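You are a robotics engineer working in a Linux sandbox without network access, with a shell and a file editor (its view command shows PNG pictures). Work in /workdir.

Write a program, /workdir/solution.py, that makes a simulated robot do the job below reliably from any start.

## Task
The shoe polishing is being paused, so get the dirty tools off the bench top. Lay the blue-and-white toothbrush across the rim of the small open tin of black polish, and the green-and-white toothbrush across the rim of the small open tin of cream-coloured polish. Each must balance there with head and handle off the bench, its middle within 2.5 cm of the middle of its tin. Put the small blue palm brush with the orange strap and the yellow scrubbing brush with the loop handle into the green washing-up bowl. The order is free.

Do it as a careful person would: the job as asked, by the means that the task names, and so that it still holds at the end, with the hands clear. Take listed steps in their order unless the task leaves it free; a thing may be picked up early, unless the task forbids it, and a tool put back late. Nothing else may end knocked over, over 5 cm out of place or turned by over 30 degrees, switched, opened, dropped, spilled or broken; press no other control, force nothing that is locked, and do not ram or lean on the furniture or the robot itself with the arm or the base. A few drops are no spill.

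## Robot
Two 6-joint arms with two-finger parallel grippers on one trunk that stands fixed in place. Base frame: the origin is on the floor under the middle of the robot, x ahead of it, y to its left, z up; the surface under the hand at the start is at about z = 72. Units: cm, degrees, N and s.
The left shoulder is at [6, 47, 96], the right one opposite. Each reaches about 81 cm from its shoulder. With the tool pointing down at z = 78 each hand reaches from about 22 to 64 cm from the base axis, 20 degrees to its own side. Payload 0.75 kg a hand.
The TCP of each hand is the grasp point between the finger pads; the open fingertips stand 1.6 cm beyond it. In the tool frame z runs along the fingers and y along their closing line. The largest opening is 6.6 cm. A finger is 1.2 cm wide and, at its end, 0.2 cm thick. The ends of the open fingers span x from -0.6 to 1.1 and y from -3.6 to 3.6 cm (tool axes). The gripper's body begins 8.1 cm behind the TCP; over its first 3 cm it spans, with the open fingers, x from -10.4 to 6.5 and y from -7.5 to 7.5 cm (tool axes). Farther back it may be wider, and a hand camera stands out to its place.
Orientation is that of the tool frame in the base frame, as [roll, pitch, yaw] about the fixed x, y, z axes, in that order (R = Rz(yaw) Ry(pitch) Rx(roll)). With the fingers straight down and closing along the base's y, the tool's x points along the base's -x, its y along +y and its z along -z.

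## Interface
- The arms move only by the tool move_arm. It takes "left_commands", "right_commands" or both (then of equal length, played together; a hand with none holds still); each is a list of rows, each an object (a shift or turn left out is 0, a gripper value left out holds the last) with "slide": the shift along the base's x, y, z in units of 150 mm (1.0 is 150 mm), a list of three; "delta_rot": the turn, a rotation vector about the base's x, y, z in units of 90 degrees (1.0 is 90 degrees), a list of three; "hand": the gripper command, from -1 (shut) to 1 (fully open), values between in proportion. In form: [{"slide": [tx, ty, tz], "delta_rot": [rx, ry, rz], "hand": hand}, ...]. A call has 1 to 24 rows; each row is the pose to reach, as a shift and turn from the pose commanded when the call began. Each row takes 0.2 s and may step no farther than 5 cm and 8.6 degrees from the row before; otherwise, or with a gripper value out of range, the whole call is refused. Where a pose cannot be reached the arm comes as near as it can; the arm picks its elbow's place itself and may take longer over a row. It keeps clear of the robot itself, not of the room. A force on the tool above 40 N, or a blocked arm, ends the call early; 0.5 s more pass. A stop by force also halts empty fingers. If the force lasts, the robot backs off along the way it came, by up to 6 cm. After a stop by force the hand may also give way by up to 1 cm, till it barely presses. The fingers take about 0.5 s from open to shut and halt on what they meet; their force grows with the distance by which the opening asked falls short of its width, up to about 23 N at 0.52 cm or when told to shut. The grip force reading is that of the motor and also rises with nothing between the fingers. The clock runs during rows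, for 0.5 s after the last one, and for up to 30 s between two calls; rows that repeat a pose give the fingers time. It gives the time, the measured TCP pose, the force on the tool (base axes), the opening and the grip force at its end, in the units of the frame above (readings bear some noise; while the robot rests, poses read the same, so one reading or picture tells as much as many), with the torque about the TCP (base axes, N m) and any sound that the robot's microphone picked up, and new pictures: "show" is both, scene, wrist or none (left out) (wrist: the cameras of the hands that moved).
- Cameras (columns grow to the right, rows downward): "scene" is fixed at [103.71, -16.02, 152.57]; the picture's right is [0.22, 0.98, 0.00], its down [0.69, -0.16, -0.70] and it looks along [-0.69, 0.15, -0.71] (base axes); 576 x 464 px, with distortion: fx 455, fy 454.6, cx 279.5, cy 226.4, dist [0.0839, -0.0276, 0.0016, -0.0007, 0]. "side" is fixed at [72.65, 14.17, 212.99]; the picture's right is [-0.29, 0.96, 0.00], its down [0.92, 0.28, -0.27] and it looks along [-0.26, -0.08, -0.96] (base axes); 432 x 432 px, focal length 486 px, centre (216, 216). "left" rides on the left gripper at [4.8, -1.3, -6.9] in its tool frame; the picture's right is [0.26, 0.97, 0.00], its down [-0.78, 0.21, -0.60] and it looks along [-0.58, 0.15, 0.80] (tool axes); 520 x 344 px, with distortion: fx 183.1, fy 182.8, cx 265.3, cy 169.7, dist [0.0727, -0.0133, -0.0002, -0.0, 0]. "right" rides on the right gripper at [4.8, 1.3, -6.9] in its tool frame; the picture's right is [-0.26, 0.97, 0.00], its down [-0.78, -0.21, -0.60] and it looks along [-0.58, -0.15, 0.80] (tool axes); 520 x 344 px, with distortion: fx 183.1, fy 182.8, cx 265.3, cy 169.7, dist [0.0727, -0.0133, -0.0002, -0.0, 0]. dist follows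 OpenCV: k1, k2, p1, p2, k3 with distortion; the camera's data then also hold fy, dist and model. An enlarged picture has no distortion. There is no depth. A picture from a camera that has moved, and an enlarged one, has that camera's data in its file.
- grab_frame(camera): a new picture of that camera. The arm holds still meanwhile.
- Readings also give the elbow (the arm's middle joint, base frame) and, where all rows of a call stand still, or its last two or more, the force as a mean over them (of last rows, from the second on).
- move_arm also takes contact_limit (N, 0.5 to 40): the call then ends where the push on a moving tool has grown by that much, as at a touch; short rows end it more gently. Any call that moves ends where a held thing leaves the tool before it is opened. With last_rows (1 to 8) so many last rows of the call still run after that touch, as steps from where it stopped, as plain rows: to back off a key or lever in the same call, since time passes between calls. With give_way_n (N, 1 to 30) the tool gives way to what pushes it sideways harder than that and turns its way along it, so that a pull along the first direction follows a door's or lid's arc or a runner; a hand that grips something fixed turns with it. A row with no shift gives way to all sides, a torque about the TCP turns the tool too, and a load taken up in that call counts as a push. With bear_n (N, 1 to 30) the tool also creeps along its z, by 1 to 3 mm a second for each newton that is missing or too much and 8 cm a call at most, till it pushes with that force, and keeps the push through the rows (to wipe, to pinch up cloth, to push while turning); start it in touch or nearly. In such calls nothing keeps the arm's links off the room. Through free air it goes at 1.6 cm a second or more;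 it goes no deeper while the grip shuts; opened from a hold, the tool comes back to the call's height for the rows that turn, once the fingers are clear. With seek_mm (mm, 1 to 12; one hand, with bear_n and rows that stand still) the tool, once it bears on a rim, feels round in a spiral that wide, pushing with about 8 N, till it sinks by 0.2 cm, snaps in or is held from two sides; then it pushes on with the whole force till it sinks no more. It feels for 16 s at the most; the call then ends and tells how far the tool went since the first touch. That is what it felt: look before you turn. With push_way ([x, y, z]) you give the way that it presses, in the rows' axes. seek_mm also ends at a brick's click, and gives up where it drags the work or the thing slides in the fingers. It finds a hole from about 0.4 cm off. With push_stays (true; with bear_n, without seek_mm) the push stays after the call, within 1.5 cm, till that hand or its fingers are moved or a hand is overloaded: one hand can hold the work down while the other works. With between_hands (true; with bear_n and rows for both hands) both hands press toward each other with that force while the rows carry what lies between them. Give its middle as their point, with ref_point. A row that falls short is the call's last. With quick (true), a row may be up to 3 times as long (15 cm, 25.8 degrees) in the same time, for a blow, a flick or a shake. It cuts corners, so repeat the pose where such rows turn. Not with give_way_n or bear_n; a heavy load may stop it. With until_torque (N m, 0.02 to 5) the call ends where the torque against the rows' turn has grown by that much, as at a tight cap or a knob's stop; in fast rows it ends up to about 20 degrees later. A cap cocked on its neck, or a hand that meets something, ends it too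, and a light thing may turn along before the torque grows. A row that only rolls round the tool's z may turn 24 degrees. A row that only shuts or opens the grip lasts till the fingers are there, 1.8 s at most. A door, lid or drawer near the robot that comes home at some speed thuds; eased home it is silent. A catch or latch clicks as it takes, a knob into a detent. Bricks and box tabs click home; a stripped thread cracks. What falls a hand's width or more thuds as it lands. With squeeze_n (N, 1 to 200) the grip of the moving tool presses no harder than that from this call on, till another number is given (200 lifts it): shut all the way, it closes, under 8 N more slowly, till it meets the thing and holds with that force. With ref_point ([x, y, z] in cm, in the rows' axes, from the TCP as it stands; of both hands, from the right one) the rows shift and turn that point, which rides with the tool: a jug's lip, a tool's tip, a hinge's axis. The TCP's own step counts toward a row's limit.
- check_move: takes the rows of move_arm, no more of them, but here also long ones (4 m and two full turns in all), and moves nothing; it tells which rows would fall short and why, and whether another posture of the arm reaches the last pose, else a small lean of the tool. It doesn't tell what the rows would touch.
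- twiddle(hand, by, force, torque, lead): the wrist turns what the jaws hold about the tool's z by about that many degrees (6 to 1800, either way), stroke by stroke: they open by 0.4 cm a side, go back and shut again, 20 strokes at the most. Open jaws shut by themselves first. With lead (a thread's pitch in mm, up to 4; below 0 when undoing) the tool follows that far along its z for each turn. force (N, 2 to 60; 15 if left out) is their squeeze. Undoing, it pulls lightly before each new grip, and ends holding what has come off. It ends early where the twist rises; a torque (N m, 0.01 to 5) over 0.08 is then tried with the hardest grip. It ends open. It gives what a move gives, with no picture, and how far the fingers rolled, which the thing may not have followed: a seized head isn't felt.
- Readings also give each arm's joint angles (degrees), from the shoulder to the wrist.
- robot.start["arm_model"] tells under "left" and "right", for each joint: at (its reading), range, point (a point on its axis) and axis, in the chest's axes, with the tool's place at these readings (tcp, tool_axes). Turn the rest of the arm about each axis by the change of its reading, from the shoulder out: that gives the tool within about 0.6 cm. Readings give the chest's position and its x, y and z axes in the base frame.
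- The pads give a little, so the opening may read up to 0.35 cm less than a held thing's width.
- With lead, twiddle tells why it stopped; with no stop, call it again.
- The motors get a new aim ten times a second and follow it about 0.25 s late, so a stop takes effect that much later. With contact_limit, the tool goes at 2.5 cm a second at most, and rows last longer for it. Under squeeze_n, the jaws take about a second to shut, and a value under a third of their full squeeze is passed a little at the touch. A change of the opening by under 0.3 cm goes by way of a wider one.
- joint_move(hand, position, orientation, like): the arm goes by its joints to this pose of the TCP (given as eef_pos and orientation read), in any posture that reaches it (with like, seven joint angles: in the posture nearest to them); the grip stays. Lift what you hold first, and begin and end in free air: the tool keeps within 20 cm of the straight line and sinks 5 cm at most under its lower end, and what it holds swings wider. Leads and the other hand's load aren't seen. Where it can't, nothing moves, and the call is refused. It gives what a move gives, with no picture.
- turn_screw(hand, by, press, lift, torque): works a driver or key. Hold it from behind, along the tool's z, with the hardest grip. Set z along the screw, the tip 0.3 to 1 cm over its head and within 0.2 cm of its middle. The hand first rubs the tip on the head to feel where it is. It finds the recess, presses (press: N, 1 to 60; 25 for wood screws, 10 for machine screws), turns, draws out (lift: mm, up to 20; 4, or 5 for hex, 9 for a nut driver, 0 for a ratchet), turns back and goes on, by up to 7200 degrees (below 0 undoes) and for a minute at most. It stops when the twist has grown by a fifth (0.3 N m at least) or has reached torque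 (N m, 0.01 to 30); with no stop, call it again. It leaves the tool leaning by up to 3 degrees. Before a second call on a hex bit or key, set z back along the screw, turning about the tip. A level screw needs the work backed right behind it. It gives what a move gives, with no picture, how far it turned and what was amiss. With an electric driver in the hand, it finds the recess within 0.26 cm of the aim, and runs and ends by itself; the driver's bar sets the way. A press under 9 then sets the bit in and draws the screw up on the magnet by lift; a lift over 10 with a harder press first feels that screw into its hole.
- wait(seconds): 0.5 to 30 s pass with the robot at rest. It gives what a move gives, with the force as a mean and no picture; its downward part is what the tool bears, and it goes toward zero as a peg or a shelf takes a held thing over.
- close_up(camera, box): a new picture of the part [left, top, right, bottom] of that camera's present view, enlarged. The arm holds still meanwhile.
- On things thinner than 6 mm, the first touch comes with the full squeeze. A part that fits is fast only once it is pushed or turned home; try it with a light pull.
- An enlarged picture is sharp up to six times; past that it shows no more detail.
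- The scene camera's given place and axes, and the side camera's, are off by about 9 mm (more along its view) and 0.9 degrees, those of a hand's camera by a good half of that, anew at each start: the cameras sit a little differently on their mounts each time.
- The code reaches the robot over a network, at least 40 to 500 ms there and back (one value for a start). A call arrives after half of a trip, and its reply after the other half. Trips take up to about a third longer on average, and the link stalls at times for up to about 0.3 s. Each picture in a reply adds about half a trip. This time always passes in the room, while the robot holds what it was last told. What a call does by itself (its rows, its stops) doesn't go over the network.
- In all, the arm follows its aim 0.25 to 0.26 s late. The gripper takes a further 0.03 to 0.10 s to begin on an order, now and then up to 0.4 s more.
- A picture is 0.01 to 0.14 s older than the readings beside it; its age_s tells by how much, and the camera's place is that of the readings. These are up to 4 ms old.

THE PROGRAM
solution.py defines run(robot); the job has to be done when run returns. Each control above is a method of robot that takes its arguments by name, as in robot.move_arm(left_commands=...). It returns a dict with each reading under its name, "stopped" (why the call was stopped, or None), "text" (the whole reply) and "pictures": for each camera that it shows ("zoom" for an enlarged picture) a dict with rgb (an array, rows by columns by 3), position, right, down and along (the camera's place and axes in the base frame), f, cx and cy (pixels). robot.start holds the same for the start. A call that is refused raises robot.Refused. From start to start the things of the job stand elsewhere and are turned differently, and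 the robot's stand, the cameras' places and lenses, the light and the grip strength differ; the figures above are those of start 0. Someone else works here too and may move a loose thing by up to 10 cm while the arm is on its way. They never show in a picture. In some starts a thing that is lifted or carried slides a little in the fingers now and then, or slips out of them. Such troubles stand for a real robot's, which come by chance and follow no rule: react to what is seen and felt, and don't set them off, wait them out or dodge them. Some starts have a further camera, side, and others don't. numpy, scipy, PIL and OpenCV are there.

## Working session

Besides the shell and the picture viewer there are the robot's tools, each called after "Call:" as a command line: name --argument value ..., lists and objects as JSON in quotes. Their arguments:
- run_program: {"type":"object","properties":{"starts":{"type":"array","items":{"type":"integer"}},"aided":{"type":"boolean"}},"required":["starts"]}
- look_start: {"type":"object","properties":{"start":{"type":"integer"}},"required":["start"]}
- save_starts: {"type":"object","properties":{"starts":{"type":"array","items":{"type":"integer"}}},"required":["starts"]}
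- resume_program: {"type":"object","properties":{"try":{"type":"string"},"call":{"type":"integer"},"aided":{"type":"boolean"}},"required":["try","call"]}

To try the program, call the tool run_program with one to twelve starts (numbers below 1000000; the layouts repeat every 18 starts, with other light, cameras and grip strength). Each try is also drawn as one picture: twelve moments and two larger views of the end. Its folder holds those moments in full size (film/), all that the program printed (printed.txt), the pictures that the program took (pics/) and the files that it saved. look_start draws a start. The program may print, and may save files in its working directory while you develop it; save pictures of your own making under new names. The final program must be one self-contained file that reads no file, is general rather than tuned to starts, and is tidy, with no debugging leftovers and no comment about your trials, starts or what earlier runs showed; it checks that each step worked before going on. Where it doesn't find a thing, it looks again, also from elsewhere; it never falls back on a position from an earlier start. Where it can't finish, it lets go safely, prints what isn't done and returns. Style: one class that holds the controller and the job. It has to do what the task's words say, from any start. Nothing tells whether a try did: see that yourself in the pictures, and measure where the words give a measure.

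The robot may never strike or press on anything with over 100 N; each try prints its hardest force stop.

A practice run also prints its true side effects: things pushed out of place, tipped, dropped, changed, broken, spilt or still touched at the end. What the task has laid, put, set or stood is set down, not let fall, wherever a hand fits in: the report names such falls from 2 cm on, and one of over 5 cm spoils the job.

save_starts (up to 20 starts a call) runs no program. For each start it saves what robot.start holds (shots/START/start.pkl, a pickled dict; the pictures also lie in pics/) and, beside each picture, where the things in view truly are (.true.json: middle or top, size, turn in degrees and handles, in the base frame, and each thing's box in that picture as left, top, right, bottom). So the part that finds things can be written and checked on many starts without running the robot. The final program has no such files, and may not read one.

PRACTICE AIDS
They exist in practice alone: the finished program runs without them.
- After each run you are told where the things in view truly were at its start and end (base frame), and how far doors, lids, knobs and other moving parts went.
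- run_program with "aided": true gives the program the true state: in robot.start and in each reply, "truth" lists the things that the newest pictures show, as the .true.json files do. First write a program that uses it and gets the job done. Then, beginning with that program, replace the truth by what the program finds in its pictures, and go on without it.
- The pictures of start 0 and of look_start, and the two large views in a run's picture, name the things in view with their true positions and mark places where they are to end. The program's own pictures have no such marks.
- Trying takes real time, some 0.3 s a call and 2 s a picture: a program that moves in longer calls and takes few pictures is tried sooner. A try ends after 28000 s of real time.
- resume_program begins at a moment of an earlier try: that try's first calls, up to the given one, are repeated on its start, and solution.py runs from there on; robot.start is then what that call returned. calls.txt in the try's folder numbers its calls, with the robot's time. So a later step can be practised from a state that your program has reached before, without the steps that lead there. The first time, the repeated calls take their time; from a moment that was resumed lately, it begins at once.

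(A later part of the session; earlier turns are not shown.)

```bash
cd /workdir; cut -c1-190 runs/005_start0/printed.txt | head -150
```

```text
  #0 seen scene bowl [38.92 -3.69 72.  ] -4 q0.83 v1.00 c1.00  err [ 0.12 -0.69] 1 tilt 0 z [72.0, 87.0] [0. 0. 0. 0. 0. 0.]
  #0 seen scene scrubbing brush [ 33.51 -34.25  72.  ] 315 q0.93 v1.00 c0.99  err [ 0.81 -0.65] 2 tilt 0 z [72.0, 80.4] [0. 0. 0. 0. 0. 0.]
  #0 seen scene palm brush [34.25 38.97 72.  ] 154 q0.88 v1.00 c0.64  err [ 0.25 -1.13] 2 tilt 0 z [72.0, 74.9] [0. 0. 0. 0. 0. 0.]
  #0 seen scene blue toothbrush [41.85 25.08 72.  ] 271 q0.88 v1.00 c1.00  err [ 0.25 -0.82] 1 tilt 0 z [72.0, 73.7] [0. 0. 0. 0. 0. 0.]
  #0 seen scene green toothbrush [ 43.76 -40.55  72.  ] 271 q0.77 v1.00 c0.80  err [ 0.86 -0.45] 1 tilt 0 z [72.0, 73.7] [0. 0. 0. 0. 0. 0.]
  #0 seen scene black tin [48.11 37.37 72.  ] 0 q0.82 v1.00 c1.00  err [ 0.11 -0.93] 0 tilt 0 z [72.0, 74.0] [0. 0. 0. 0. 0. 0.]
  #0 seen scene cream tin [ 55.04 -29.54  72.  ] 0 q0.92 v1.00 c1.00  err [ 0.74 -0.34] 0 tilt 0 z [72.0, 74.0] [0. 0. 0. 0. 0. 0.]
      #1 t11.7 l n15 d[ 5.43 35.95  0.44] ->[33.09, 44.99, 106.26] F[5.9, -1.3, -0.3] w6.61 
      #3 t16.4 r n16 d[  5.34 -36.2   -2.27] ->[33.15, -44.95, 106.13] F[12.1, 2.9, 6.2] w6.59 
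  #4 seen right spray bottle [ 57.72 -51.76  72.  ] 118 q0.67 v1.00 c0.88  err [ 0.72 -0.76] 8 tilt 0 z [72.0, 94.5] [-0.12 -1.93 -1.03  0.04  0.05  0.01]
PLAN palm brush left bowl cost 4.7 take 2.4 [-0.39  0.    1.85] [ 0.53 -0.   -0.85] [44.96 -6.65 72.5 ] 326
      #5 t19.6 l n2 d[0 0 0] ->[33.07, 45.0, 106.3] F[4.6, -0.8, -0.4] w6.61 
      #6 t22.6 l n11 d[  5.83  -7.34 -20.81] ->[38.58, 37.78, 85.68] F[-12.7, 3.9, 1.1] w6.61 
  #7 seen left palm brush [34.32 40.17 72.  ] 152 q0.85 v1.00 c0.83  err [0.34 0.05] -1 tilt 0 z [72.0, 74.9] [-0.06  0.06 -0.57  0.04 -0.05 -0.02]
      #8 t25.1 l n6 d[-3.93  2.21 -7.82] ->[34.9, 39.92, 78.3] F[2.5, -1.5, 5.2] w6.61 
  #9 seen left palm brush [34.15 40.08 72.  ] 150 q0.86 v1.00 c0.84  err [0.21 0.01] -1 tilt 0 z [72.0, 74.9] [-0.28  0.45 -0.16  0.09  0.02  0.02]
      #10 t27.1 l n3 d[-0.36  0.09  0.  ] ->[34.34, 40.16, 78.11] F[-10.4, 3.6, 4.3] w6.61 
      #11 t28.4 l n3 d[ 0.2  -0.15  0.  ] ->[34.47, 39.98, 78.1] F[-10.1, 4.5, 3.3] w6.61 
      #12 t30.1 l n5 d[ 0.07  0.03 -3.5 ] ->[34.49, 39.97, 74.76] F[-3.4, 1.6, 6.5] w6.61 
      #13 t31.4 l n3 d[ 0.05  0.04 -0.35] ->[34.45, 40.0, 74.41] F[-8.7, 1.3, 7.7] w6.61 
      #14 t32.7 l n3 d[ 0.09  0.01 -0.35] ->[34.58, 40.09, 74.12] F[-9.1, 2.3, 6.8] w6.61 
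      #15 t34.0 l n3 d[-0.04 -0.08 -0.35] ->[34.6, 40.09, 73.77] F[-9.8, 3.4, 5.8] w6.61 
      #16 t35.3 l n3 d[-0.06 -0.08 -0.35] ->[34.54, 40.0, 73.47] F[-7.5, 2.3, 9.3] w6.61 
      #17 t36.6 l n3 d[-0.    0.01 -0.16] ->[34.55, 40.0, 73.43] F[-6.3, 2.5, 13.7] w6.58 
  #17 touch None
      #18 t38.5 l n2 d[0 0 0] ->[34.65, 40.31, 73.41] F[0.8, 2.5, 11.3] w4.66 
  #19 load True tcp in thing [-0.48  0.28  1.95] z [ 0.53 -0.01 -0.85] y [ 0.01 -1.    0.01] err [0.19 0.14] -0 tilt 0 z [72.0, 74.9]
      #20 t40.5 l n5 d[0. 0. 4.] ->[34.45, 39.96, 75.98] F[10.9, -2.7, -10.9] w4.63 
      #21 t41.8 l n3 d[0.2  0.35 1.44] ->[34.63, 40.15, 77.46] F[9.9, -4.2, -10.3] w4.63 
  picked, width 4.63
  spot cost 2.5 [44.93 -6.64 72.5 ] 326
      #22 t46.0 l n10 d[ 0.  0. 14.] ->[34.68, 40.2, 91.42] F[0.7, -0.2, -9.2] w4.63 
      #23 t51.1 l n22 d[ 13.63 -29.98   0.08] ->[48.47, 10.51, 91.99] F[-11.8, 12.3, -0.2] w4.57 
      #24 t53.6 l n9 d[ -3.66 -16.25   0.46] ->[44.98, -5.67, 92.25] F[-16.1, 24.1, -2.9] w4.57 
  #25 load False tcp in thing [-0.48  0.28  1.95] z [ 0.53 -0.01 -0.85] y [ 0.01 -1.    0.01] err [-0.24 -0.47] -0 tilt 3 z [90.7, 94.1]
  #25 seen left bowl [37.47 -4.34 72.  ] -5 q0.64 v0.36 c1.00  err [ 0.28 -0.24] 1 tilt 0 z [72.0, 87.0] [ 0.45 -0.56 -0.65  0.04  0.07  0.25]
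  spot cost 1.0 [44.8  -6.67 72.5 ] 326
      #26 t57.1 l n3 d[-0.52 -0.51  0.  ] ->[44.48, -6.17, 89.58] F[17.2, -26.6, -1.8] w4.57 
      #27 t58.9 l n5 d[-0.01 -0.01 -3.5 ] ->[44.28, -6.39, 86.75] F[12.2, -20.3, -2.6] w4.57 
      #28 t60.5 l n5 d[ 0.19  0.21 -3.5 ] ->[44.41, -6.27, 85.29] F[2.7, -5.1, 3.7] w4.57 
      #29 t61.9 l n3 d[-0.    0.    1.43] ->[44.25, -6.0, 85.09] F[-4.8, 6.6, -3.9] w4.57 
  #29 touch 11.027622239995864
!! #29 set_down RuntimeError the palm brush met something on its way down
  spot cost 0.9 [44.8  -6.67 72.5 ] 326
      #30 t64.9 l n5 d[ 0.22 -0.18  7.17] ->[44.45, -6.16, 91.0] F[-0.7, 0.6, -9.0] w4.57 
  #31 load False tcp in thing [-0.48  0.28  1.95] z [ 0.53 -0.01 -0.85] y [ 0.01 -1.    0.01] err [-0.14 -0.42] -0 tilt 1 z [89.7, 92.8]
  #31 NOT SEEN left bowl (14,)
  #32 seen scene bowl [38.58 -2.85 72.  ] 174 q0.80 v0.78 c1.00  err [ 0.18 -0.17] 0 tilt 0 z [72.0, 87.0] [ 0.27  0.08 -0.39  0.06 -0.06  0.11]
  spot cost 0.9 [44.71 -6.64 72.5 ] 325
      #33 t69.5 l n5 d[-0.06  0.   -3.5 ] ->[44.37, -6.32, 88.35] F[12.6, -19.1, -1.2] w4.57 
      #34 t71.2 l n5 d[ 0.03  0.16 -3.5 ] ->[44.56, -6.27, 86.95] F[-6.1, 10.5, 1.7] w4.57 
      #35 t72.9 l n5 d[-0.16  0.11 -3.5 ] ->[44.47, -6.0, 83.4] F[-3.8, 8.7, 3.6] w4.57 
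      #36 t74.7 l n5 d[-0.07 -0.16 -3.5 ] ->[44.34, -6.13, 79.93] F[-5.4, 10.3, 3.7] w4.57 
      #37 t76.4 l n5 d[ 0.06 -0.03 -3.5 ] ->[44.4, -6.21, 76.63] F[1.4, -3.4, 4.2] w4.57 
      #38 t77.9 l n4 d[ 0.    0.05 -1.24] ->[44.24, -6.0, 75.01] F[-11.9, 17.5, 4.4] w4.57 
      #39 t79.2 l n3 d[ 0.16 -0.16 -0.35] ->[44.35, -6.18, 74.7] F[-11.3, 18.6, 4.9] w4.57 
      #40 t80.5 l n3 d[ 0.05  0.02 -0.35] ->[44.37, -6.16, 74.31] F[-11.4, 17.6, 6.6] w4.57 
      #41 t81.8 l n3 d[ 0.03  0.   -0.35] ->[44.6, -6.23, 74.14] F[-3.9, 6.3, 5.4] w4.57 
      #42 t83.1 l n3 d[-0.2   0.07 -0.35] ->[44.66, -6.17, 74.05] F[-5.5, 10.0, 8.1] w4.57 
      #43 t84.4 l n3 d[-0.26  0.01 -0.35] ->[44.67, -6.19, 74.03] F[-7.8, 14.4, 10.4] w4.57 
      #44 t85.7 l n3 d[-0.    0.    0.54] ->[44.66, -6.19, 74.03] F[5.9, -7.3, 1.7] w4.57 
  #44 touch -0.26226178005615
      #45 t87.8 l n2 d[0 0 0] ->[44.67, -6.26, 74.09] F[5.3, -9.2, 0.1] w6.59 
      #46 t91.0 l n12 d[-0.  0. 18.] ->[44.2, -5.89, 88.78] F[0.2, 0.5, -8.1] w6.59 
      #47 t92.5 l n4 d[ 0.48 -0.37  3.32] ->[44.79, -6.6, 92.43] F[-0.6, 2.3, -7.6] w6.59 
  #48 NOT SEEN left palm brush (14,)
!! #48 place LookupError palm brush
      #49 t98.2 l n22 d[-10.69  15.09   6.27] ->[34.19, 8.03, 100.19] F[13.6, -20.6, 5.3] w6.59 
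      #50 t100.1 l n6 d[ 0.02 -0.37  1.14] ->[34.28, 7.7, 101.34] F[14.4, -21.7, 6.5] w6.59 
  #51 seen left palm brush [45.74 -5.27 72.5 ] 144 q0.91 v1.00 c0.61  err [0.64 0.73] -1 tilt 0 z [72.4, 75.3] [0.78 1.39 0.6  0.02 0.06 0.11]
== #51 palm brush done t 100.1 cpu 20
PLAN scrubbing brush right bowl cost 0.4 take 0.0 [-0.2  0.   7.1] [ 0.  0. -1.] [34.54 -2.77 72.5 ] 41
      #52 t104.8 l n16 d[-1.33 37.33  4.61] ->[33.17, 45.41, 107.29] F[11.5, -2.6, 3.0] w6.59 
      #53 t105.9 r n2 d[0 0 0] ->[32.97, -45.09, 106.31] F[1.2, 0.4, -0.5] w6.59 
      #54 t108.7 r n10 d[  0.03  11.69 -14.24] ->[32.82, -33.53, 92.26] F[-1.0, -0.9, 5.1] w6.59 
  #55 seen right scrubbing brush [ 33.02 -34.02  72.  ] 313 q0.89 v0.91 c0.99  err [ 0.41 -0.04] 1 tilt 0 z [72.0, 80.4] [ 0.   -2.05 -0.9   0.1   0.2  -0.03]
      #56 t111.4 r n6 d[ 0.15 -0.2  -9.12] ->[32.99, -33.67, 83.35] F[1.1, 2.8, 6.9] w6.59 
  #57 seen right scrubbing brush [ 32.72 -33.64  72.  ] 312 q0.87 v0.83 c1.00  err [ 0.25 -0.06] 0 tilt 0 z [72.0, 80.4] [ 0.12 -1.71 -0.99  0.2   0.14  0.01]
      #58 t113.4 r n3 d[-0.31 -0.07  0.  ] ->[32.82, -33.87, 83.15] F[5.0, 0.6, 4.0] w6.59 
      #59 t115.1 r n5 d[-0.14  0.13 -2.93] ->[32.78, -33.72, 80.54] F[2.7, 0.6, 7.6] w6.59 
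      #60 t116.4 r n3 d[-0.1  -0.02 -0.35] ->[32.56, -33.83, 80.15] F[-5.0, -4.4, 3.5] w6.59 
      #61 t117.7 r n3 d[ 0.13  0.09 -0.35] ->[32.46, -33.76, 79.71] F[-5.2, -2.5, 6.1] w6.59 
      #62 t119.0 r n3 d[ 0.23  0.02 -0.35] ->[32.7, -33.66, 79.39] F[-4.1, -2.8, 5.6] w6.59 
      #63 t120.3 r n3 d[-0.01 -0.07 -0.27] ->[32.87, -33.54, 79.2] F[1.0, 1.4, 6.6] w6.59 
  #63 touch None
      #64 t121.8 r n2 d[0 0 0] ->[32.85, -33.56, 79.18] F[-0.3, -1.2, 6.5] w2.24 
  #65 load True tcp in thing [-0.5   0.15  7.16] z [ 0.01  0.01 -1.  ] y [-0.01  1.    0.01] err [ 0.3  -0.51] 0 tilt 0 z [72.0, 80.4]
      #66 t123.9 r n5 d[ 0. -0.  4.] ->[32.05, -34.01, 81.98] F[-1.5, 0.0, -12.4] w2.24 
      #67 t125.2 r n3 d[0.8  0.45 1.2 ] ->[32.91, -33.61, 83.21] F[-1.6, 0.1, -12.8] w2.24 
  picked, width 2.24
  spot cost 0.4 [34.45 -2.86 72.5 ] 40
      #68 t128.1 r n10 d[ 0. -0. 14.] ->[33.48, -33.37, 97.03] F[1.6, 0.7, -10.7] w2.24 
      #69 t132.0 r n16 d[ 0.51 30.07  0.65] ->[34.19, -3.37, 98.07] F[-15.2, -22.4, -8.3] w2.24 
  #70 load True tcp in thing [-0.74  0.11  7.16] z [ 0.01  0.01 -1.  ] y [0.   1.   0.01] err [0.62 0.14] 0 tilt 2 z [90.9, 99.6]
  #70 seen right bowl [39.13 -3.21 72.  ] -4 q0.78 v0.32 c1.00  err [ 0.26 -0.31] 0 tilt 0 z [72.0, 87.0] [ 0.22 -1.41 -0.79  0.13  0.11 -0.02]
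  spot cost 0.1 [34.47 -2.86 72.5 ] 40
      #71 t134.5 r n5 d[-0.32 -0.06 -3.5 ] ->[33.88, -3.46, 94.23] F[7.2, 9.4, 3.2] w2.21 
      #72 t136.2 r n5 d[-0.01  0.04 -3.5 ] ->[33.8, -3.42, 91.46] F[0.4, -2.1, 3.2] w2.21 
      #73 t137.9 r n5 d[ 0.07 -0.   -3.5 ] ->[33.88, -3.1, 88.12] F[2.0, 2.1, 5.2] w2.21 
      #74 t139.6 r n5 d[-0.01 -0.32 -3.5 ] ->[33.76, -3.51, 84.63] F[1.9, 4.2, 5.0] w2.21 
      #75 t141.3 r n5 d[ 0.11  0.09 -3.5 ] ->[33.85, -3.36, 81.14] F[2.3, 3.4, 4.4] w2.21 
      #76 t142.7 r n3 d[ 0.02 -0.05 -0.37] ->[33.79, -3.5, 80.62] F[2.9, 4.5, 4.4] w2.21 
      #77 t144.0 r n3 d[ 0.08  0.09 -0.35] ->[33.89, -3.33, 80.41] F[1.6, 3.6, 4.8] w2.21 
      #78 t145.3 r n3 d[-0.02 -0.08 -0.35] ->[33.75, -3.53, 79.73] F[-7.3, -10.0, 2.5] w2.21 
      #79 t146.6 r n3 d[ 0.12  0.12 -0.35] ->[33.8, -3.55, 79.33] F[-12.3, -16.8, 1.7] w2.21 
      #80 t147.9 r n3 d[ 0.07  0.14 -0.35] ->[33.93, -3.39, 79.2] F[-5.2, -6.9, 6.8] w2.21 
      #81 t149.2 r n3 d[-0.06 -0.02 -0.35] ->[34.06, -3.24, 79.19] F[2.6, 2.1, 8.8] w2.21 
      #82 t150.5 r n3 d[0.   0.   0.39] ->[34.06, -3.24, 79.19] F[-3.4, -5.3, 3.9] w2.21 
  #82 touch -0.47826460098285395
      #83 t152.2 r n2 d[0 0 0] ->[34.06, -3.24, 79.18] F[3.4, 5.4, 0.8] w4.40 
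      #84 t155.4 r n12 d[ 0.  0. 18.] ->[33.97, -3.31, 94.93] F[-0.2, -0.2, -8.9] w4.40 
      #85 t156.7 r n3 d[0.09 0.08 2.25] ->[34.15, -3.19, 97.23] F[0.2, 0.8, -8.5] w4.40 
  #86 seen right scrubbing brush [34.22 -3.1  72.5 ] 40 q0.93 v0.89 c0.99  err [ 0.32 -0.5 ] 0 tilt 0 z [72.4, 80.8] [ 0.05 -1.17 -0.85  0.1   0.1  -0.01]
== #86 scrubbing brush done t 156.7 cpu 22
PLAN blue toothbrush left black tin cost 0.0 take 0.0 [-1.3  0.   1.6] [ 0.  0. -1.] [48.2 37.8 74. ] 290
      #87 t161.7 r n18 d[ -1.28 -41.95   8.75] ->[33.23, -45.03, 108.03] F[10.1, 2.2, 2.3] w4.40 
      #88 t163.0 l n2 d[0 0 0] ->[32.87, 45.47, 107.45] F[2.3, 0.9, -0.5] w3.78 
      #89 t167.0 l n16 d[  8.85 -18.18 -20.92] ->[41.32, 27.1, 86.81] F[-10.2, 7.1, 1.6] w3.78 
  #90 seen left blue toothbrush [41.8 25.8 72. ] 270 q0.87 v0.91 c0.99  err [ 0.16 -0.01] 0 tilt 0 z [72.0, 73.7] [-0.03  0.63 -0.08  0.01 -0.02  0.04]
      #91 t169.7 l n6 d[ 0.44  0.12 -9.25] ->[41.96, 27.18, 77.73] F[2.5, -1.6, 5.9] w3.78 
  #92 seen left blue toothbrush [41.7 25.8 72. ] 270 q0.89 v0.86 c1.00  err [ 0.13 -0.04] -0 tilt 0 z [72.0, 73.7] [-0.23  0.66 -0.09  0.02  0.03  0.01]
      #93 t171.6 l n3 d[-0.26 -0.03  0.  ] ->[41.78, 27.24, 77.67] F[-1.5, 2.1, 2.8] w3.78 
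      #94 t173.3 l n5 d[-0.08 -0.09 -2.98] ->[41.58, 27.09, 74.79] F[-4.0, 3.0, 5.4] w3.78 
      #95 t174.6 l n3 d[ 0.12  0.06 -0.35] ->[41.45, 27.1, 74.38] F[-7.4, 2.8, 6.2] w3.78 
      #96 t175.9 l n3 d[ 0.25  0.05 -0.35] ->[41.88, 27.11, 74.18] F[-0.4, 0.1, 4.8] w3.78 
      #97 t177.3 l n3 d[-0.18  0.04 -0.35] ->[41.7, 27.35, 73.72] F[-10.8, 6.2, 5.4] w3.78 
      #98 t178.6 l n3 d[-0.   -0.2  -0.35] ->[41.71, 27.3, 73.61] F[-5.9, 5.0, 12.4] w3.67 
      #99 t179.9 l n3 d[-0.01 -0.15 -0.35] ->[41.84, 27.31, 73.61] F[-4.0, 3.7, 17.4] w3.89 
      #100 t181.2 l n3 d[ 0.   -0.    0.41] ->[41.84, 27.31, 73.62] F[-6.0, 6.7, 12.3] w3.89 
  #100 touch 0.01712043051149692
      #101 t182.2 l n2 d[0 0 0] ->[41.75, 27.2, 73.62] F[0.9, 0.3, -0.6] w1.28 stopped in row 1 (left hand): the force on the tool passed its limit at 40 N (the readings are from after the s
!! #101 pick RuntimeError stopped in row 1 (left hand): the force on the tool passed its limit at 40 N (the readings are from after the stop); the commanded pose is now the measured one
      #102 t183.5 l n2 d[0 0 0] ->[41.82, 27.14, 73.65] F[5.3, -3.9, -0.2] w3.74 
      #103 t185.2 l n5 d[ 0. -0.  4.] ->[41.45, 27.36, 76.57] F[5.4, -2.7, -9.7] w3.75 
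      #104 t186.5 l n3 d[ 0.37 -0.22  1.08] ->[41.77, 27.19, 77.67] F[6.5, -2.5, -8.6] w3.75 
PLAN blue toothbrush left black tin cost 0.0 take 0.0 [-1.3  0.   1.6] [ 0.  0. -1.] [48.2  37.76 74.  ] 290
      #105 t187.6 l n2 d[0 0 0] ->[41.78, 27.18, 77.69] F[6.5, -2.3, -9.0] w3.75 
      #106 t189.6 l n6 d[-0.08 -0.03  8.9 ] ->[41.92, 27.04, 86.59] F[0.0, -0.4, -9.4] w3.75 
  #107 seen left blue toothbrush [41.88 25.81 72.  ] 271 q0.87 v0.91 c0.99  err [ 0.03 -0.04] 0 tilt 0 z [72.0, 73.7] [-0.3   0.99 -0.22  0.    0.02  0.01]
      #108 t192.3 l n6 d[-0.2  0.1 -9. ] ->[42.18, 26.94, 79.47] F[2.6, -0.8, 5.1] w3.75 
  #109 seen left blue toothbrush [41.76 25.62 72.  ] 270 q0.85 v0.85 c0.99  err [ 0.04 -0.08] 0 tilt 0 z [72.0, 73.7] [-0.39  0.89 -0.37 -0.04  0.09 -0.05]
      #110 t194.2 l n3 d[-0.45  0.08  0.  ] ->[41.46, 27.25, 79.06] F[-9.5, 5.8, 2.6] w3.75 
      #111 t195.5 l n3 d[ 0.27 -0.23  0.  ] ->[41.69, 27.0, 79.06] F[-10.6, 5.6, 2.6] w3.75 
      #112 t197.2 l n5 d[ 0.04  0.02 -3.5 ] ->[41.82, 26.85, 75.52] F[-4.7, 3.9, 6.2] w3.75 
      #113 t198.5 l n3 d[-0.09  0.17 -0.77] ->[41.98, 26.87, 75.02] F[3.1, -0.8, 5.3] w3.75 
      #114 t199.9 l n3 d[-0.25  0.15 -0.35] ->[41.74, 26.95, 74.67] F[2.2, -1.2, 5.5] w3.75 
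      #115 t201.2 l n3 d[-0.01  0.07 -0.35] ->[41.59, 27.09, 74.29] F[0.1, -0.4, 5.5] w3.75 
      #116 t202.5 l n3 d[ 0.14 -0.07 -0.35] ->[41.45, 27.2, 73.72] F[-8.6, 4.7, 6.4] w3.75 
      #117 t203.8 l n3 d[ 0.28 -0.18 -0.35] ->[41.66, 27.07, 73.62] F[-10.4, 6.3, 12.7] w3.81 
      #118 t205.1 l n3 d[ 0.07 -0.05 -0.35] ->[41.74, 27.04, 73.62] F[-17.0, 10.9, 19.3] w3.89 
```

```bash
cd /workdir; cut -c1-190 runs/005_start0/printed.txt | tail -n +151; ls runs runs/005_start0
```

```text
      #119 t206.4 l n3 d[ 0.   -0.    0.42] ->[41.71, 27.04, 73.63] F[-12.6, 5.8, 11.5] w3.85 
  #119 touch -0.027830607081440917
      #120 t207.3 l n2 d[0 0 0] ->[41.53, 27.01, 73.63] F[0.4, -1.0, 1.4] w3.16 stopped in row 1 (left hand): the force on the tool passed its limit at 40 N (the readings are from after the 
!! #120 pick RuntimeError stopped in row 1 (left hand): the force on the tool passed its limit at 40 N (the readings are from after the stop); the commanded pose is now the measured one
      #121 t208.6 l n2 d[0 0 0] ->[41.62, 27.0, 73.63] F[-1.6, 1.3, -0.5] w5.54 
      #122 t210.3 l n5 d[ 0. -0.  4.] ->[41.33, 27.35, 76.67] F[6.0, -4.7, -9.8] w5.53 
      #123 t211.6 l n3 d[ 0.29 -0.35  0.96] ->[41.62, 27.1, 77.56] F[2.5, -0.4, -8.7] w5.53 
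PLAN blue toothbrush left black tin cost 0.0 take 0.0 [-1.3  0.   1.6] [ 0.  0. -1.] [48.21 37.72 74.  ] 290
      #124 t213.3 l n2 d[0 0 0] ->[41.63, 27.03, 77.6] F[4.0, -2.2, -7.1] w3.84 
      #125 t215.3 l n6 d[ 0.1  -0.    9.05] ->[42.04, 26.77, 86.44] F[0.8, 1.2, -9.0] w3.84 
  #126 seen left blue toothbrush [41.74 25.89 72.  ] 270 q0.87 v0.90 c0.99  err [ 0.04 -0.08] 0 tilt 0 z [72.0, 73.7] [-0.5   0.78 -0.45 -0.03  0.07 -0.04]
      #127 t217.8 l n5 d[-0.31  0.27 -8.8 ] ->[42.39, 26.65, 79.4] F[1.1, -1.5, 5.7] w3.84 
  #128 seen left blue toothbrush [41.7  25.64 72.  ] 270 q0.89 v0.78 c0.99  err [ 0.03 -0.11] 0 tilt 0 z [72.0, 73.7] [-0.59  0.73 -0.57 -0.05  0.13 -0.08]
      #129 t219.9 l n3 d[-0.68  0.3   0.  ] ->[41.74, 27.02, 79.26] F[-0.5, 1.2, 2.6] w3.84 
      #130 t221.6 l n5 d[-0.03 -0.07 -3.5 ] ->[41.34, 27.17, 75.86] F[-2.0, 1.7, 4.6] w3.84 
      #131 t222.9 l n3 d[ 0.37 -0.21 -1.08] ->[41.42, 27.09, 74.72] F[-10.2, 5.3, 5.3] w3.84 
      #132 t224.2 l n3 d[ 0.29 -0.13 -0.35] ->[41.6, 26.93, 74.26] F[-8.9, 5.7, 6.1] w3.84 
      #133 t225.5 l n3 d[ 0.11  0.03 -0.35] ->[41.68, 26.91, 73.89] F[-10.1, 4.3, 5.8] w3.84 
      #134 t226.8 l n3 d[ 0.03  0.05 -0.35] ->[41.77, 26.83, 73.65] F[-7.9, 3.5, 8.3] w3.87 
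      #135 t228.1 l n3 d[-0.06  0.13 -0.35] ->[41.81, 26.83, 73.64] F[-2.4, 1.0, 13.5] w3.93 
      #136 t229.4 l n3 d[-0.1   0.13 -0.35] ->[41.8, 26.89, 73.62] F[-6.2, 2.8, 17.0] w3.95 
      #137 t230.7 l n3 d[ 0.   -0.    0.47] ->[41.77, 26.89, 73.62] F[-0.2, -0.7, 8.7] w3.91 
  #137 touch -0.06159499924937961
      #138 t232.1 l n2 d[0 0 0] ->[41.59, 26.88, 73.61] F[-5.9, 0.7, 9.0] w1.24 
  #139 load True tcp in thing [-0.49 -0.14  1.53] z [ 0. -0. -1.] y [ 0.03  1.   -0.  ] err [0.16 0.63] 2 tilt 1 z [72.0, 73.7]
      #140 t234.2 l n5 d[ 0. -0.  4.] ->[41.25, 27.24, 76.09] F[4.4, -3.1, -9.7] w1.23 
      #141 t235.5 l n3 d[ 0.34 -0.36  1.52] ->[41.71, 27.04, 77.7] F[8.9, -6.2, -7.3] w1.23 
  picked, width 1.23
  spot cost 0.0 [48.2 37.7 74. ] 290
      #142 t237.7 l n7 d[ 6.21 10.94  2.91] ->[47.67, 37.7, 80.5] F[-3.1, 0.5, -6.8] w1.23 
  #143 load True tcp in thing [ 0.48 -0.11  1.53] z [ 0. -0. -1.] y [ 0.  1. -0.] err [-0.49  1.61] -0 tilt 2 z [78.8, 80.6]
  #143 seen left black tin [49.43 44.87 72.  ] 0 q0.84 v0.39 c0.90  err [1.43 6.57] 0 tilt 0 z [72.0, 74.0] [-0.56  0.69 -0.54 -0.04  0.11 -0.07]
  spot cost 0.0 [49.73 44.36 74.  ] 300
      #144 t239.9 l n5 d[2.24 6.07 0.1 ] ->[50.17, 43.62, 81.75] F[-12.3, 0.7, 1.0] w1.23 
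  #145 load True tcp in thing [-0.5  -0.07  1.54] z [ 0. -0. -1.] y [ 0.01  1.   -0.  ] err [-0.3   0.63] 1 tilt 1 z [80.0, 82.0]
  #145 seen left black tin [54.32 53.52 72.  ] 0 q0.66 v0.64 c0.96  err [ 6.32 15.22] 0 tilt 0 z [72.0, 74.0] [-0.55  0.68 -0.53 -0.04  0.1  -0.07]
  spot cost 0.1 [54.88 53.32 74.  ] 340
      #146 t242.2 l n5 d[0.   0.   4.86] ->[49.98, 43.74, 85.04] F[0.7, -0.7, -8.9] w1.23 
      #147 t243.5 l n3 d[ 0.19 -0.12  1.57] ->[50.36, 43.71, 86.53] F[0.8, 1.3, -8.5] w1.23 
      #148 t246.0 l n9 d[4.08 9.62 0.08] ->[54.82, 53.03, 87.93] F[-17.6, -2.9, -0.9] w1.23 
      #149 t247.8 l n5 d[-0.39  0.31 -7.33] ->[54.51, 53.34, 81.07] F[2.4, -0.7, 5.1] w1.23 
  #150 load True tcp in thing [-0.37 -0.04  1.54] z [ 0. -0. -1.] y [-0.01  1.   -0.  ] err [-0.76  0.34] -1 tilt 1 z [79.3, 81.3]
  #150 NOT SEEN left black tin (14,)
  #151 seen scene black tin [48.07 38.11 72.  ] 0 q0.85 v1.00 c1.00  err [ 0.07 -0.19] 0 tilt 0 z [72.0, 74.0] [ 0.12  0.11 -0.43  0.05 -0.1   0.2 ]
  spot cost 0.0 [48.54 37.69 74.  ] 320
      #152 t251.0 l n5 d[0.   0.   5.53] ->[53.82, 53.29, 84.39] F[-0.2, 0.0, -9.2] w1.23 
      #153 t252.3 l n3 d[0.69 0.05 2.21] ->[54.69, 53.4, 86.55] F[0.3, -0.7, -8.8] w1.23 
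      #154 t254.6 l n8 d[ -6.45 -15.58   0.05] ->[48.68, 38.32, 87.45] F[16.9, -1.5, -2.0] w1.23 
      #155 t256.4 l n5 d[-0.44 -0.49 -6.86] ->[48.58, 37.7, 82.02] F[3.0, -0.7, 6.3] w1.23 
  #156 load True tcp in thing [-0.78 -0.17  1.56] z [ 0.   -0.01 -1.  ] y [ 0.05  1.   -0.01] err [-0.05  0.33] 2 tilt 2 z [80.1, 82.5]
  #156 seen left black tin [54.13 48.85 72.  ] 0 q0.61 v1.00 c0.98  err [ 6.13 10.55] 0 tilt 0 z [72.0, 74.0] [-0.5   0.59 -0.46 -0.03  0.07 -0.05]
  spot cost 0.1 [54.72 48.96 74.  ] 10
!! #156 place RuntimeError the black tin isn't where it was
      #157 t258.6 l n5 d[0. 0. 4.] ->[47.94, 37.62, 84.35] F[-0.1, 0.3, -9.4] w1.23 
      #158 t259.9 l n3 d[0.64 0.08 1.67] ->[48.71, 37.55, 85.97] F[-0.1, -0.2, -9.6] w1.23 
  spot cost 0.1 [54.72 48.96 74.  ] 10
      #159 t261.2 l n3 d[0.   0.   0.63] ->[48.73, 37.56, 86.66] F[0.5, 0.4, -8.7] w1.23 
      #160 t263.9 l n10 d[ 5.28 11.03 -0.06] ->[54.12, 48.36, 87.96] F[-15.9, -0.3, -0.5] w1.23 
      #161 t265.6 l n5 d[-0.12  0.24 -7.36] ->[54.15, 48.56, 80.88] F[2.8, -0.6, 4.3] w1.23 
  #162 load False tcp in thing [-0.78 -0.17  1.56] z [ 0.   -0.01 -1.  ] y [ 0.05  1.   -0.01] err [-0.33  0.24] 2 tilt 3 z [79.1, 81.1]
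  #162 NOT SEEN left black tin (14,)
  #163 seen scene black tin [48.11 38.05 72.  ] 0 q0.84 v1.00 c1.00  err [ 0.11 -0.25] 0 tilt 0 z [72.0, 74.0] [ 0.14  0.11 -0.43  0.04 -0.16  0.17]
  spot cost 0.0 [48.72 38.04 74.  ] 0
      #164 t268.7 l n5 d[0.   0.   5.72] ->[53.44, 48.62, 84.37] F[-0.2, -0.2, -8.8] w1.23 
      #165 t270.0 l n3 d[ 0.71 -0.06  2.23] ->[54.36, 48.65, 86.64] F[1.0, -0.2, -7.6] w1.23 
      #166 t272.1 l n7 d[ -6.41 -10.84  -0.04] ->[48.33, 38.0, 87.36] F[16.9, -2.8, -3.1] w1.23 
      #167 t273.9 l n5 d[-0.38 -0.18 -6.77] ->[48.21, 37.76, 82.26] F[2.2, 0.1, 5.9] w1.23 
  #168 load False tcp in thing [-0.78 -0.17  1.56] z [ 0.   -0.01 -1.  ] y [ 0.05  1.   -0.01] err [-0.25  0.16] 3 tilt 3 z [80.2, 82.9]
  #168 NOT SEEN left black tin (14,)
  #169 seen scene black tin [48.3  37.75 72.  ] 0 q0.77 v0.95 c1.00  err [ 0.19 -0.37] -0 tilt 0 z [72.0, 74.0] [ 0.16  0.11 -0.43  0.04 -0.19  0.14]
  spot cost 0.0 [48.8  37.91 74.  ] 0
      #170 t276.9 l n5 d[-0.19 -0.06 -3.5 ] ->[47.62, 37.8, 78.42] F[-11.3, 3.7, 4.0] w1.23 
      #171 t278.4 l n4 d[ 0.4  -0.1  -1.73] ->[48.11, 37.69, 76.68] F[-10.2, 2.5, 6.3] w1.23 
      #172 t279.7 l n3 d[-0.09  0.01 -0.35] ->[48.29, 37.64, 76.55] F[0.0, 0.6, 5.3] w1.23 
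      #173 t281.0 l n3 d[-0.27  0.06 -0.35] ->[48.15, 37.65, 76.19] F[-0.9, 0.1, 3.4] w1.23 
      #174 t282.4 l n3 d[-0.13  0.05 -0.35] ->[48.07, 37.67, 75.88] F[2.5, -0.5, 6.0] w1.23 
      #175 t283.6 l n3 d[-0.05  0.03 -0.35] ->[47.94, 37.7, 75.58] F[-1.4, 1.2, 5.9] w1.23 
      #176 t285.0 l n3 d[ 0.08 -0.   -0.35] ->[47.97, 37.69, 75.54] F[-5.8, 2.4, 12.8] w1.23 
      #177 t286.4 l n3 d[ 0.05  0.01 -0.35] ->[48.04, 37.63, 75.52] F[-10.1, 2.9, 18.8] w1.23 
      #178 t287.7 l n3 d[0.   0.   0.45] ->[48.08, 37.61, 75.54] F[-9.3, 2.9, 9.2] w1.23 
  #178 touch -0.07019194824549402
      #179 t289.9 l n2 d[0 0 0] ->[48.07, 37.61, 75.57] F[-3.3, 0.2, -1.4] w3.42 
      #180 t291.6 l n5 d[0. 0. 5.] ->[47.06, 37.78, 78.42] F[-0.5, 1.4, -8.5] w3.42 
      #181 t292.9 l n3 d[ 1.01 -0.17  2.15] ->[48.1, 37.54, 80.65] F[3.3, -0.3, -7.5] w3.42 
  #182 seen left blue toothbrush [49.32 37.74 74.  ] -3 q0.83 v0.87 c0.99  err [0.12 0.04] 1 tilt 4 z [73.9, 75.7] [-0.43  0.51 -0.38 -0.02  0.04 -0.03]
== #182 blue toothbrush done t 292.9 cpu 29
PLAN green toothbrush right cream tin cost 0.1 take 0.0 [-1.9  0.   1.6] [ 0.  0. -1.] [ 54.41 -29.63  74.  ] 240
      #183 t296.9 l n13 d[-15.09   7.53  25.41] ->[34.08, 44.38, 106.91] F[2.5, -1.3, -7.8] w3.42 
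      #184 t298.0 r n2 d[0 0 0] ->[33.1, -45.09, 108.2] F[-4.8, -1.8, -3.7] w3.83 
      #185 t301.9 r n16 d[ 10.02   6.68 -21.63] ->[42.61, -38.67, 86.75] F[-12.1, -3.5, 2.6] w3.83 
  #186 seen right green toothbrush [ 42.99 -39.8   72.  ] 271 q0.88 v0.82 c1.00  err [0.3  0.04] 1 tilt 0 z [72.0, 73.7] [-0.64 -1.53 -0.83  0.15  0.01 -0.01]
      #187 t304.5 r n6 d[ 0.43  0.47 -9.14] ->[43.65, -37.96, 77.7] F[0.3, -1.6, 5.7] w3.83 
  #188 seen right green toothbrush [ 43.2  -39.93  72.  ] 271 q0.89 v0.74 c1.00  err [0.31 0.08] 1 tilt 0 z [72.0, 73.7] [-0.42 -1.56 -0.74  0.13 -0.05 -0.03]
      #189 t306.4 r n3 d[-0.6  -0.14  0.  ] ->[43.04, -38.16, 77.37] F[0.7, -0.7, 2.2] w3.83 
      #190 t308.1 r n5 d[ 0.01  0.06 -2.64] ->[43.06, -38.1, 75.01] F[1.5, -1.2, 5.7] w3.83 
      #191 t309.4 r n3 d[-0.01  0.   -0.35] ->[42.82, -38.14, 74.61] F[-2.4, -0.4, 5.4] w3.83 
      #192 t310.7 r n3 d[ 0.23  0.04 -0.35] ->[42.71, -38.11, 74.14] F[-10.5, -2.4, 7.3] w3.83 
      #193 t312.0 r n3 d[ 0.34  0.01 -0.35] ->[43.01, -38.01, 73.78] F[-11.0, -1.8, 6.7] w3.83 
      #194 t313.3 r n3 d[ 0.04 -0.09 -0.35] ->[43.05, -38.13, 73.62] F[-11.4, -2.5, 9.7] w3.88 
      #195 t314.6 r n3 d[ 0.    0.03 -0.35] ->[43.1, -38.13, 73.61] F[-11.7, -3.1, 17.0] w3.91 
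      #196 t315.9 r n3 d[-0.   -0.    0.37] ->[43.09, -38.13, 73.61] F[-9.9, -2.1, 10.4] w3.91 
  #196 touch -0.022046229403187567
      #197 t317.2 r n2 d[0 0 0] ->[43.09, -38.11, 73.62] F[-11.5, -1.8, 8.2] w1.28 
  #198 load True tcp in thing [-1.68 -0.21  1.59] z [-0.  0. -1.] y [-0.01 -1.   -0.  ] err [0.39 0.3 ] 1 tilt 10 z [71.9, 73.9]
      #199 t319.4 r n5 d[-0. -0.  4.] ->[42.55, -38.22, 76.05] F[-1.0, 1.3, -10.3] w1.28 
      #200 t320.7 r n3 d[0.54 0.11 1.57] ->[43.28, -38.12, 77.56] F[1.5, -0.4, -9.0] w1.28 
  picked, width 1.28
  spot cost 0.1 [ 54.38 -29.53  74.  ] 240
      #201 t323.1 r n8 d[11.62 10.15  3.06] ->[55.66, -28.15, 81.85] F[-21.2, -9.4, 0.5] w1.28 
  #202 load True tcp in thing [-1.87 -0.18  1.59] z [-0.  0. -1.] y [-0. -1. -0.] err [ 0.53 -0.18] 0 tilt 12 z [80.2, 82.2]
  #202 seen right cream tin [ 54.68 -29.56  72.  ] 0 q0.93 v0.63 c0.97  err [0.36 0.08] -0 tilt 0 z [72.0, 74.0] [ 0.22 -1.65 -0.92  0.18  0.14 -0.02]
  spot cost 0.0 [ 54.36 -29.64  74.  ] 240
      #203 t324.9 r n3 d[-0.63  0.02  0.  ] ->[55.15, -28.04, 81.86] F[-15.2, -5.0, 2.3] w1.28 
      #204 t326.6 r n5 d[-0.12 -0.09 -3.5 ] ->[55.12, -27.92, 78.75] F[4.2, 1.5, 5.4] w1.28 
      #205 t328.1 r n4 d[-0.09 -0.2  -2.04] ->[54.75, -27.96, 76.64] F[2.4, 2.0, 4.9] w1.28 
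      #206 t329.5 r n3 d[ 0.28 -0.16 -0.35] ->[54.74, -28.15, 75.92] F[-20.2, -8.0, 3.4] w1.28 
      #207 t330.8 r n3 d[ 0.29  0.03 -0.35] ->[55.1, -28.14, 75.78] F[-7.9, -2.4, 5.2] w1.28 
      #208 t332.1 r n3 d[-0.07  0.02 -0.35] ->[55.24, -28.14, 75.54] F[4.2, 2.0, 5.6] w1.28 
      #209 t333.4 r n3 d[-0.21  0.02 -0.35] ->[55.23, -28.15, 75.51] F[-8.7, -3.7, 9.1] w1.28 
      #210 t334.7 r n3 d[-0.2   0.03 -0.35] ->[55.23, -28.15, 75.5] F[-8.4, -3.6, 10.5] w1.28 
      #211 t336.0 r n3 d[ 0.   -0.    0.46] ->[55.17, -28.15, 75.49] F[-3.7, -2.5, 6.5] w1.28 
  #211 touch -0.10519301312237417
      #212 t337.9 r n2 d[0 0 0] ->[55.17, -28.12, 75.49] F[-0.4, 0.4, -0.9] w3.50 
      #213 t339.7 r n5 d[ 0. -0.  5.] ->[54.03, -28.52, 77.82] F[7.5, 2.5, -7.3] w3.50 
      #214 t341.0 r n3 d[1.14 0.4  2.67] ->[55.28, -27.94, 80.48] F[9.3, 3.6, -7.1] w3.50 
  #215 seen right green toothbrush [ 54.44 -29.56  74.  ] 240 q0.83 v0.75 c1.00  err [0.54 0.14] 1 tilt 16 z [73.8, 75.8] [ 0.21 -1.61 -0.9   0.16  0.13 -0.02]
== #215 green toothbrush done t 341.0 cpu 31
      #216 t345.8 r n16 d[-22.51 -17.2   25.51] ->[33.7, -44.71, 107.71] F[2.9, 0.8, -6.9] w3.50 
runs:
002_start0
003_start4
004_start15
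004_start2
005_start0

runs/005_start0:
calls.txt
film
film.png
log.pkl
pics
printed.txt
solution.py
```

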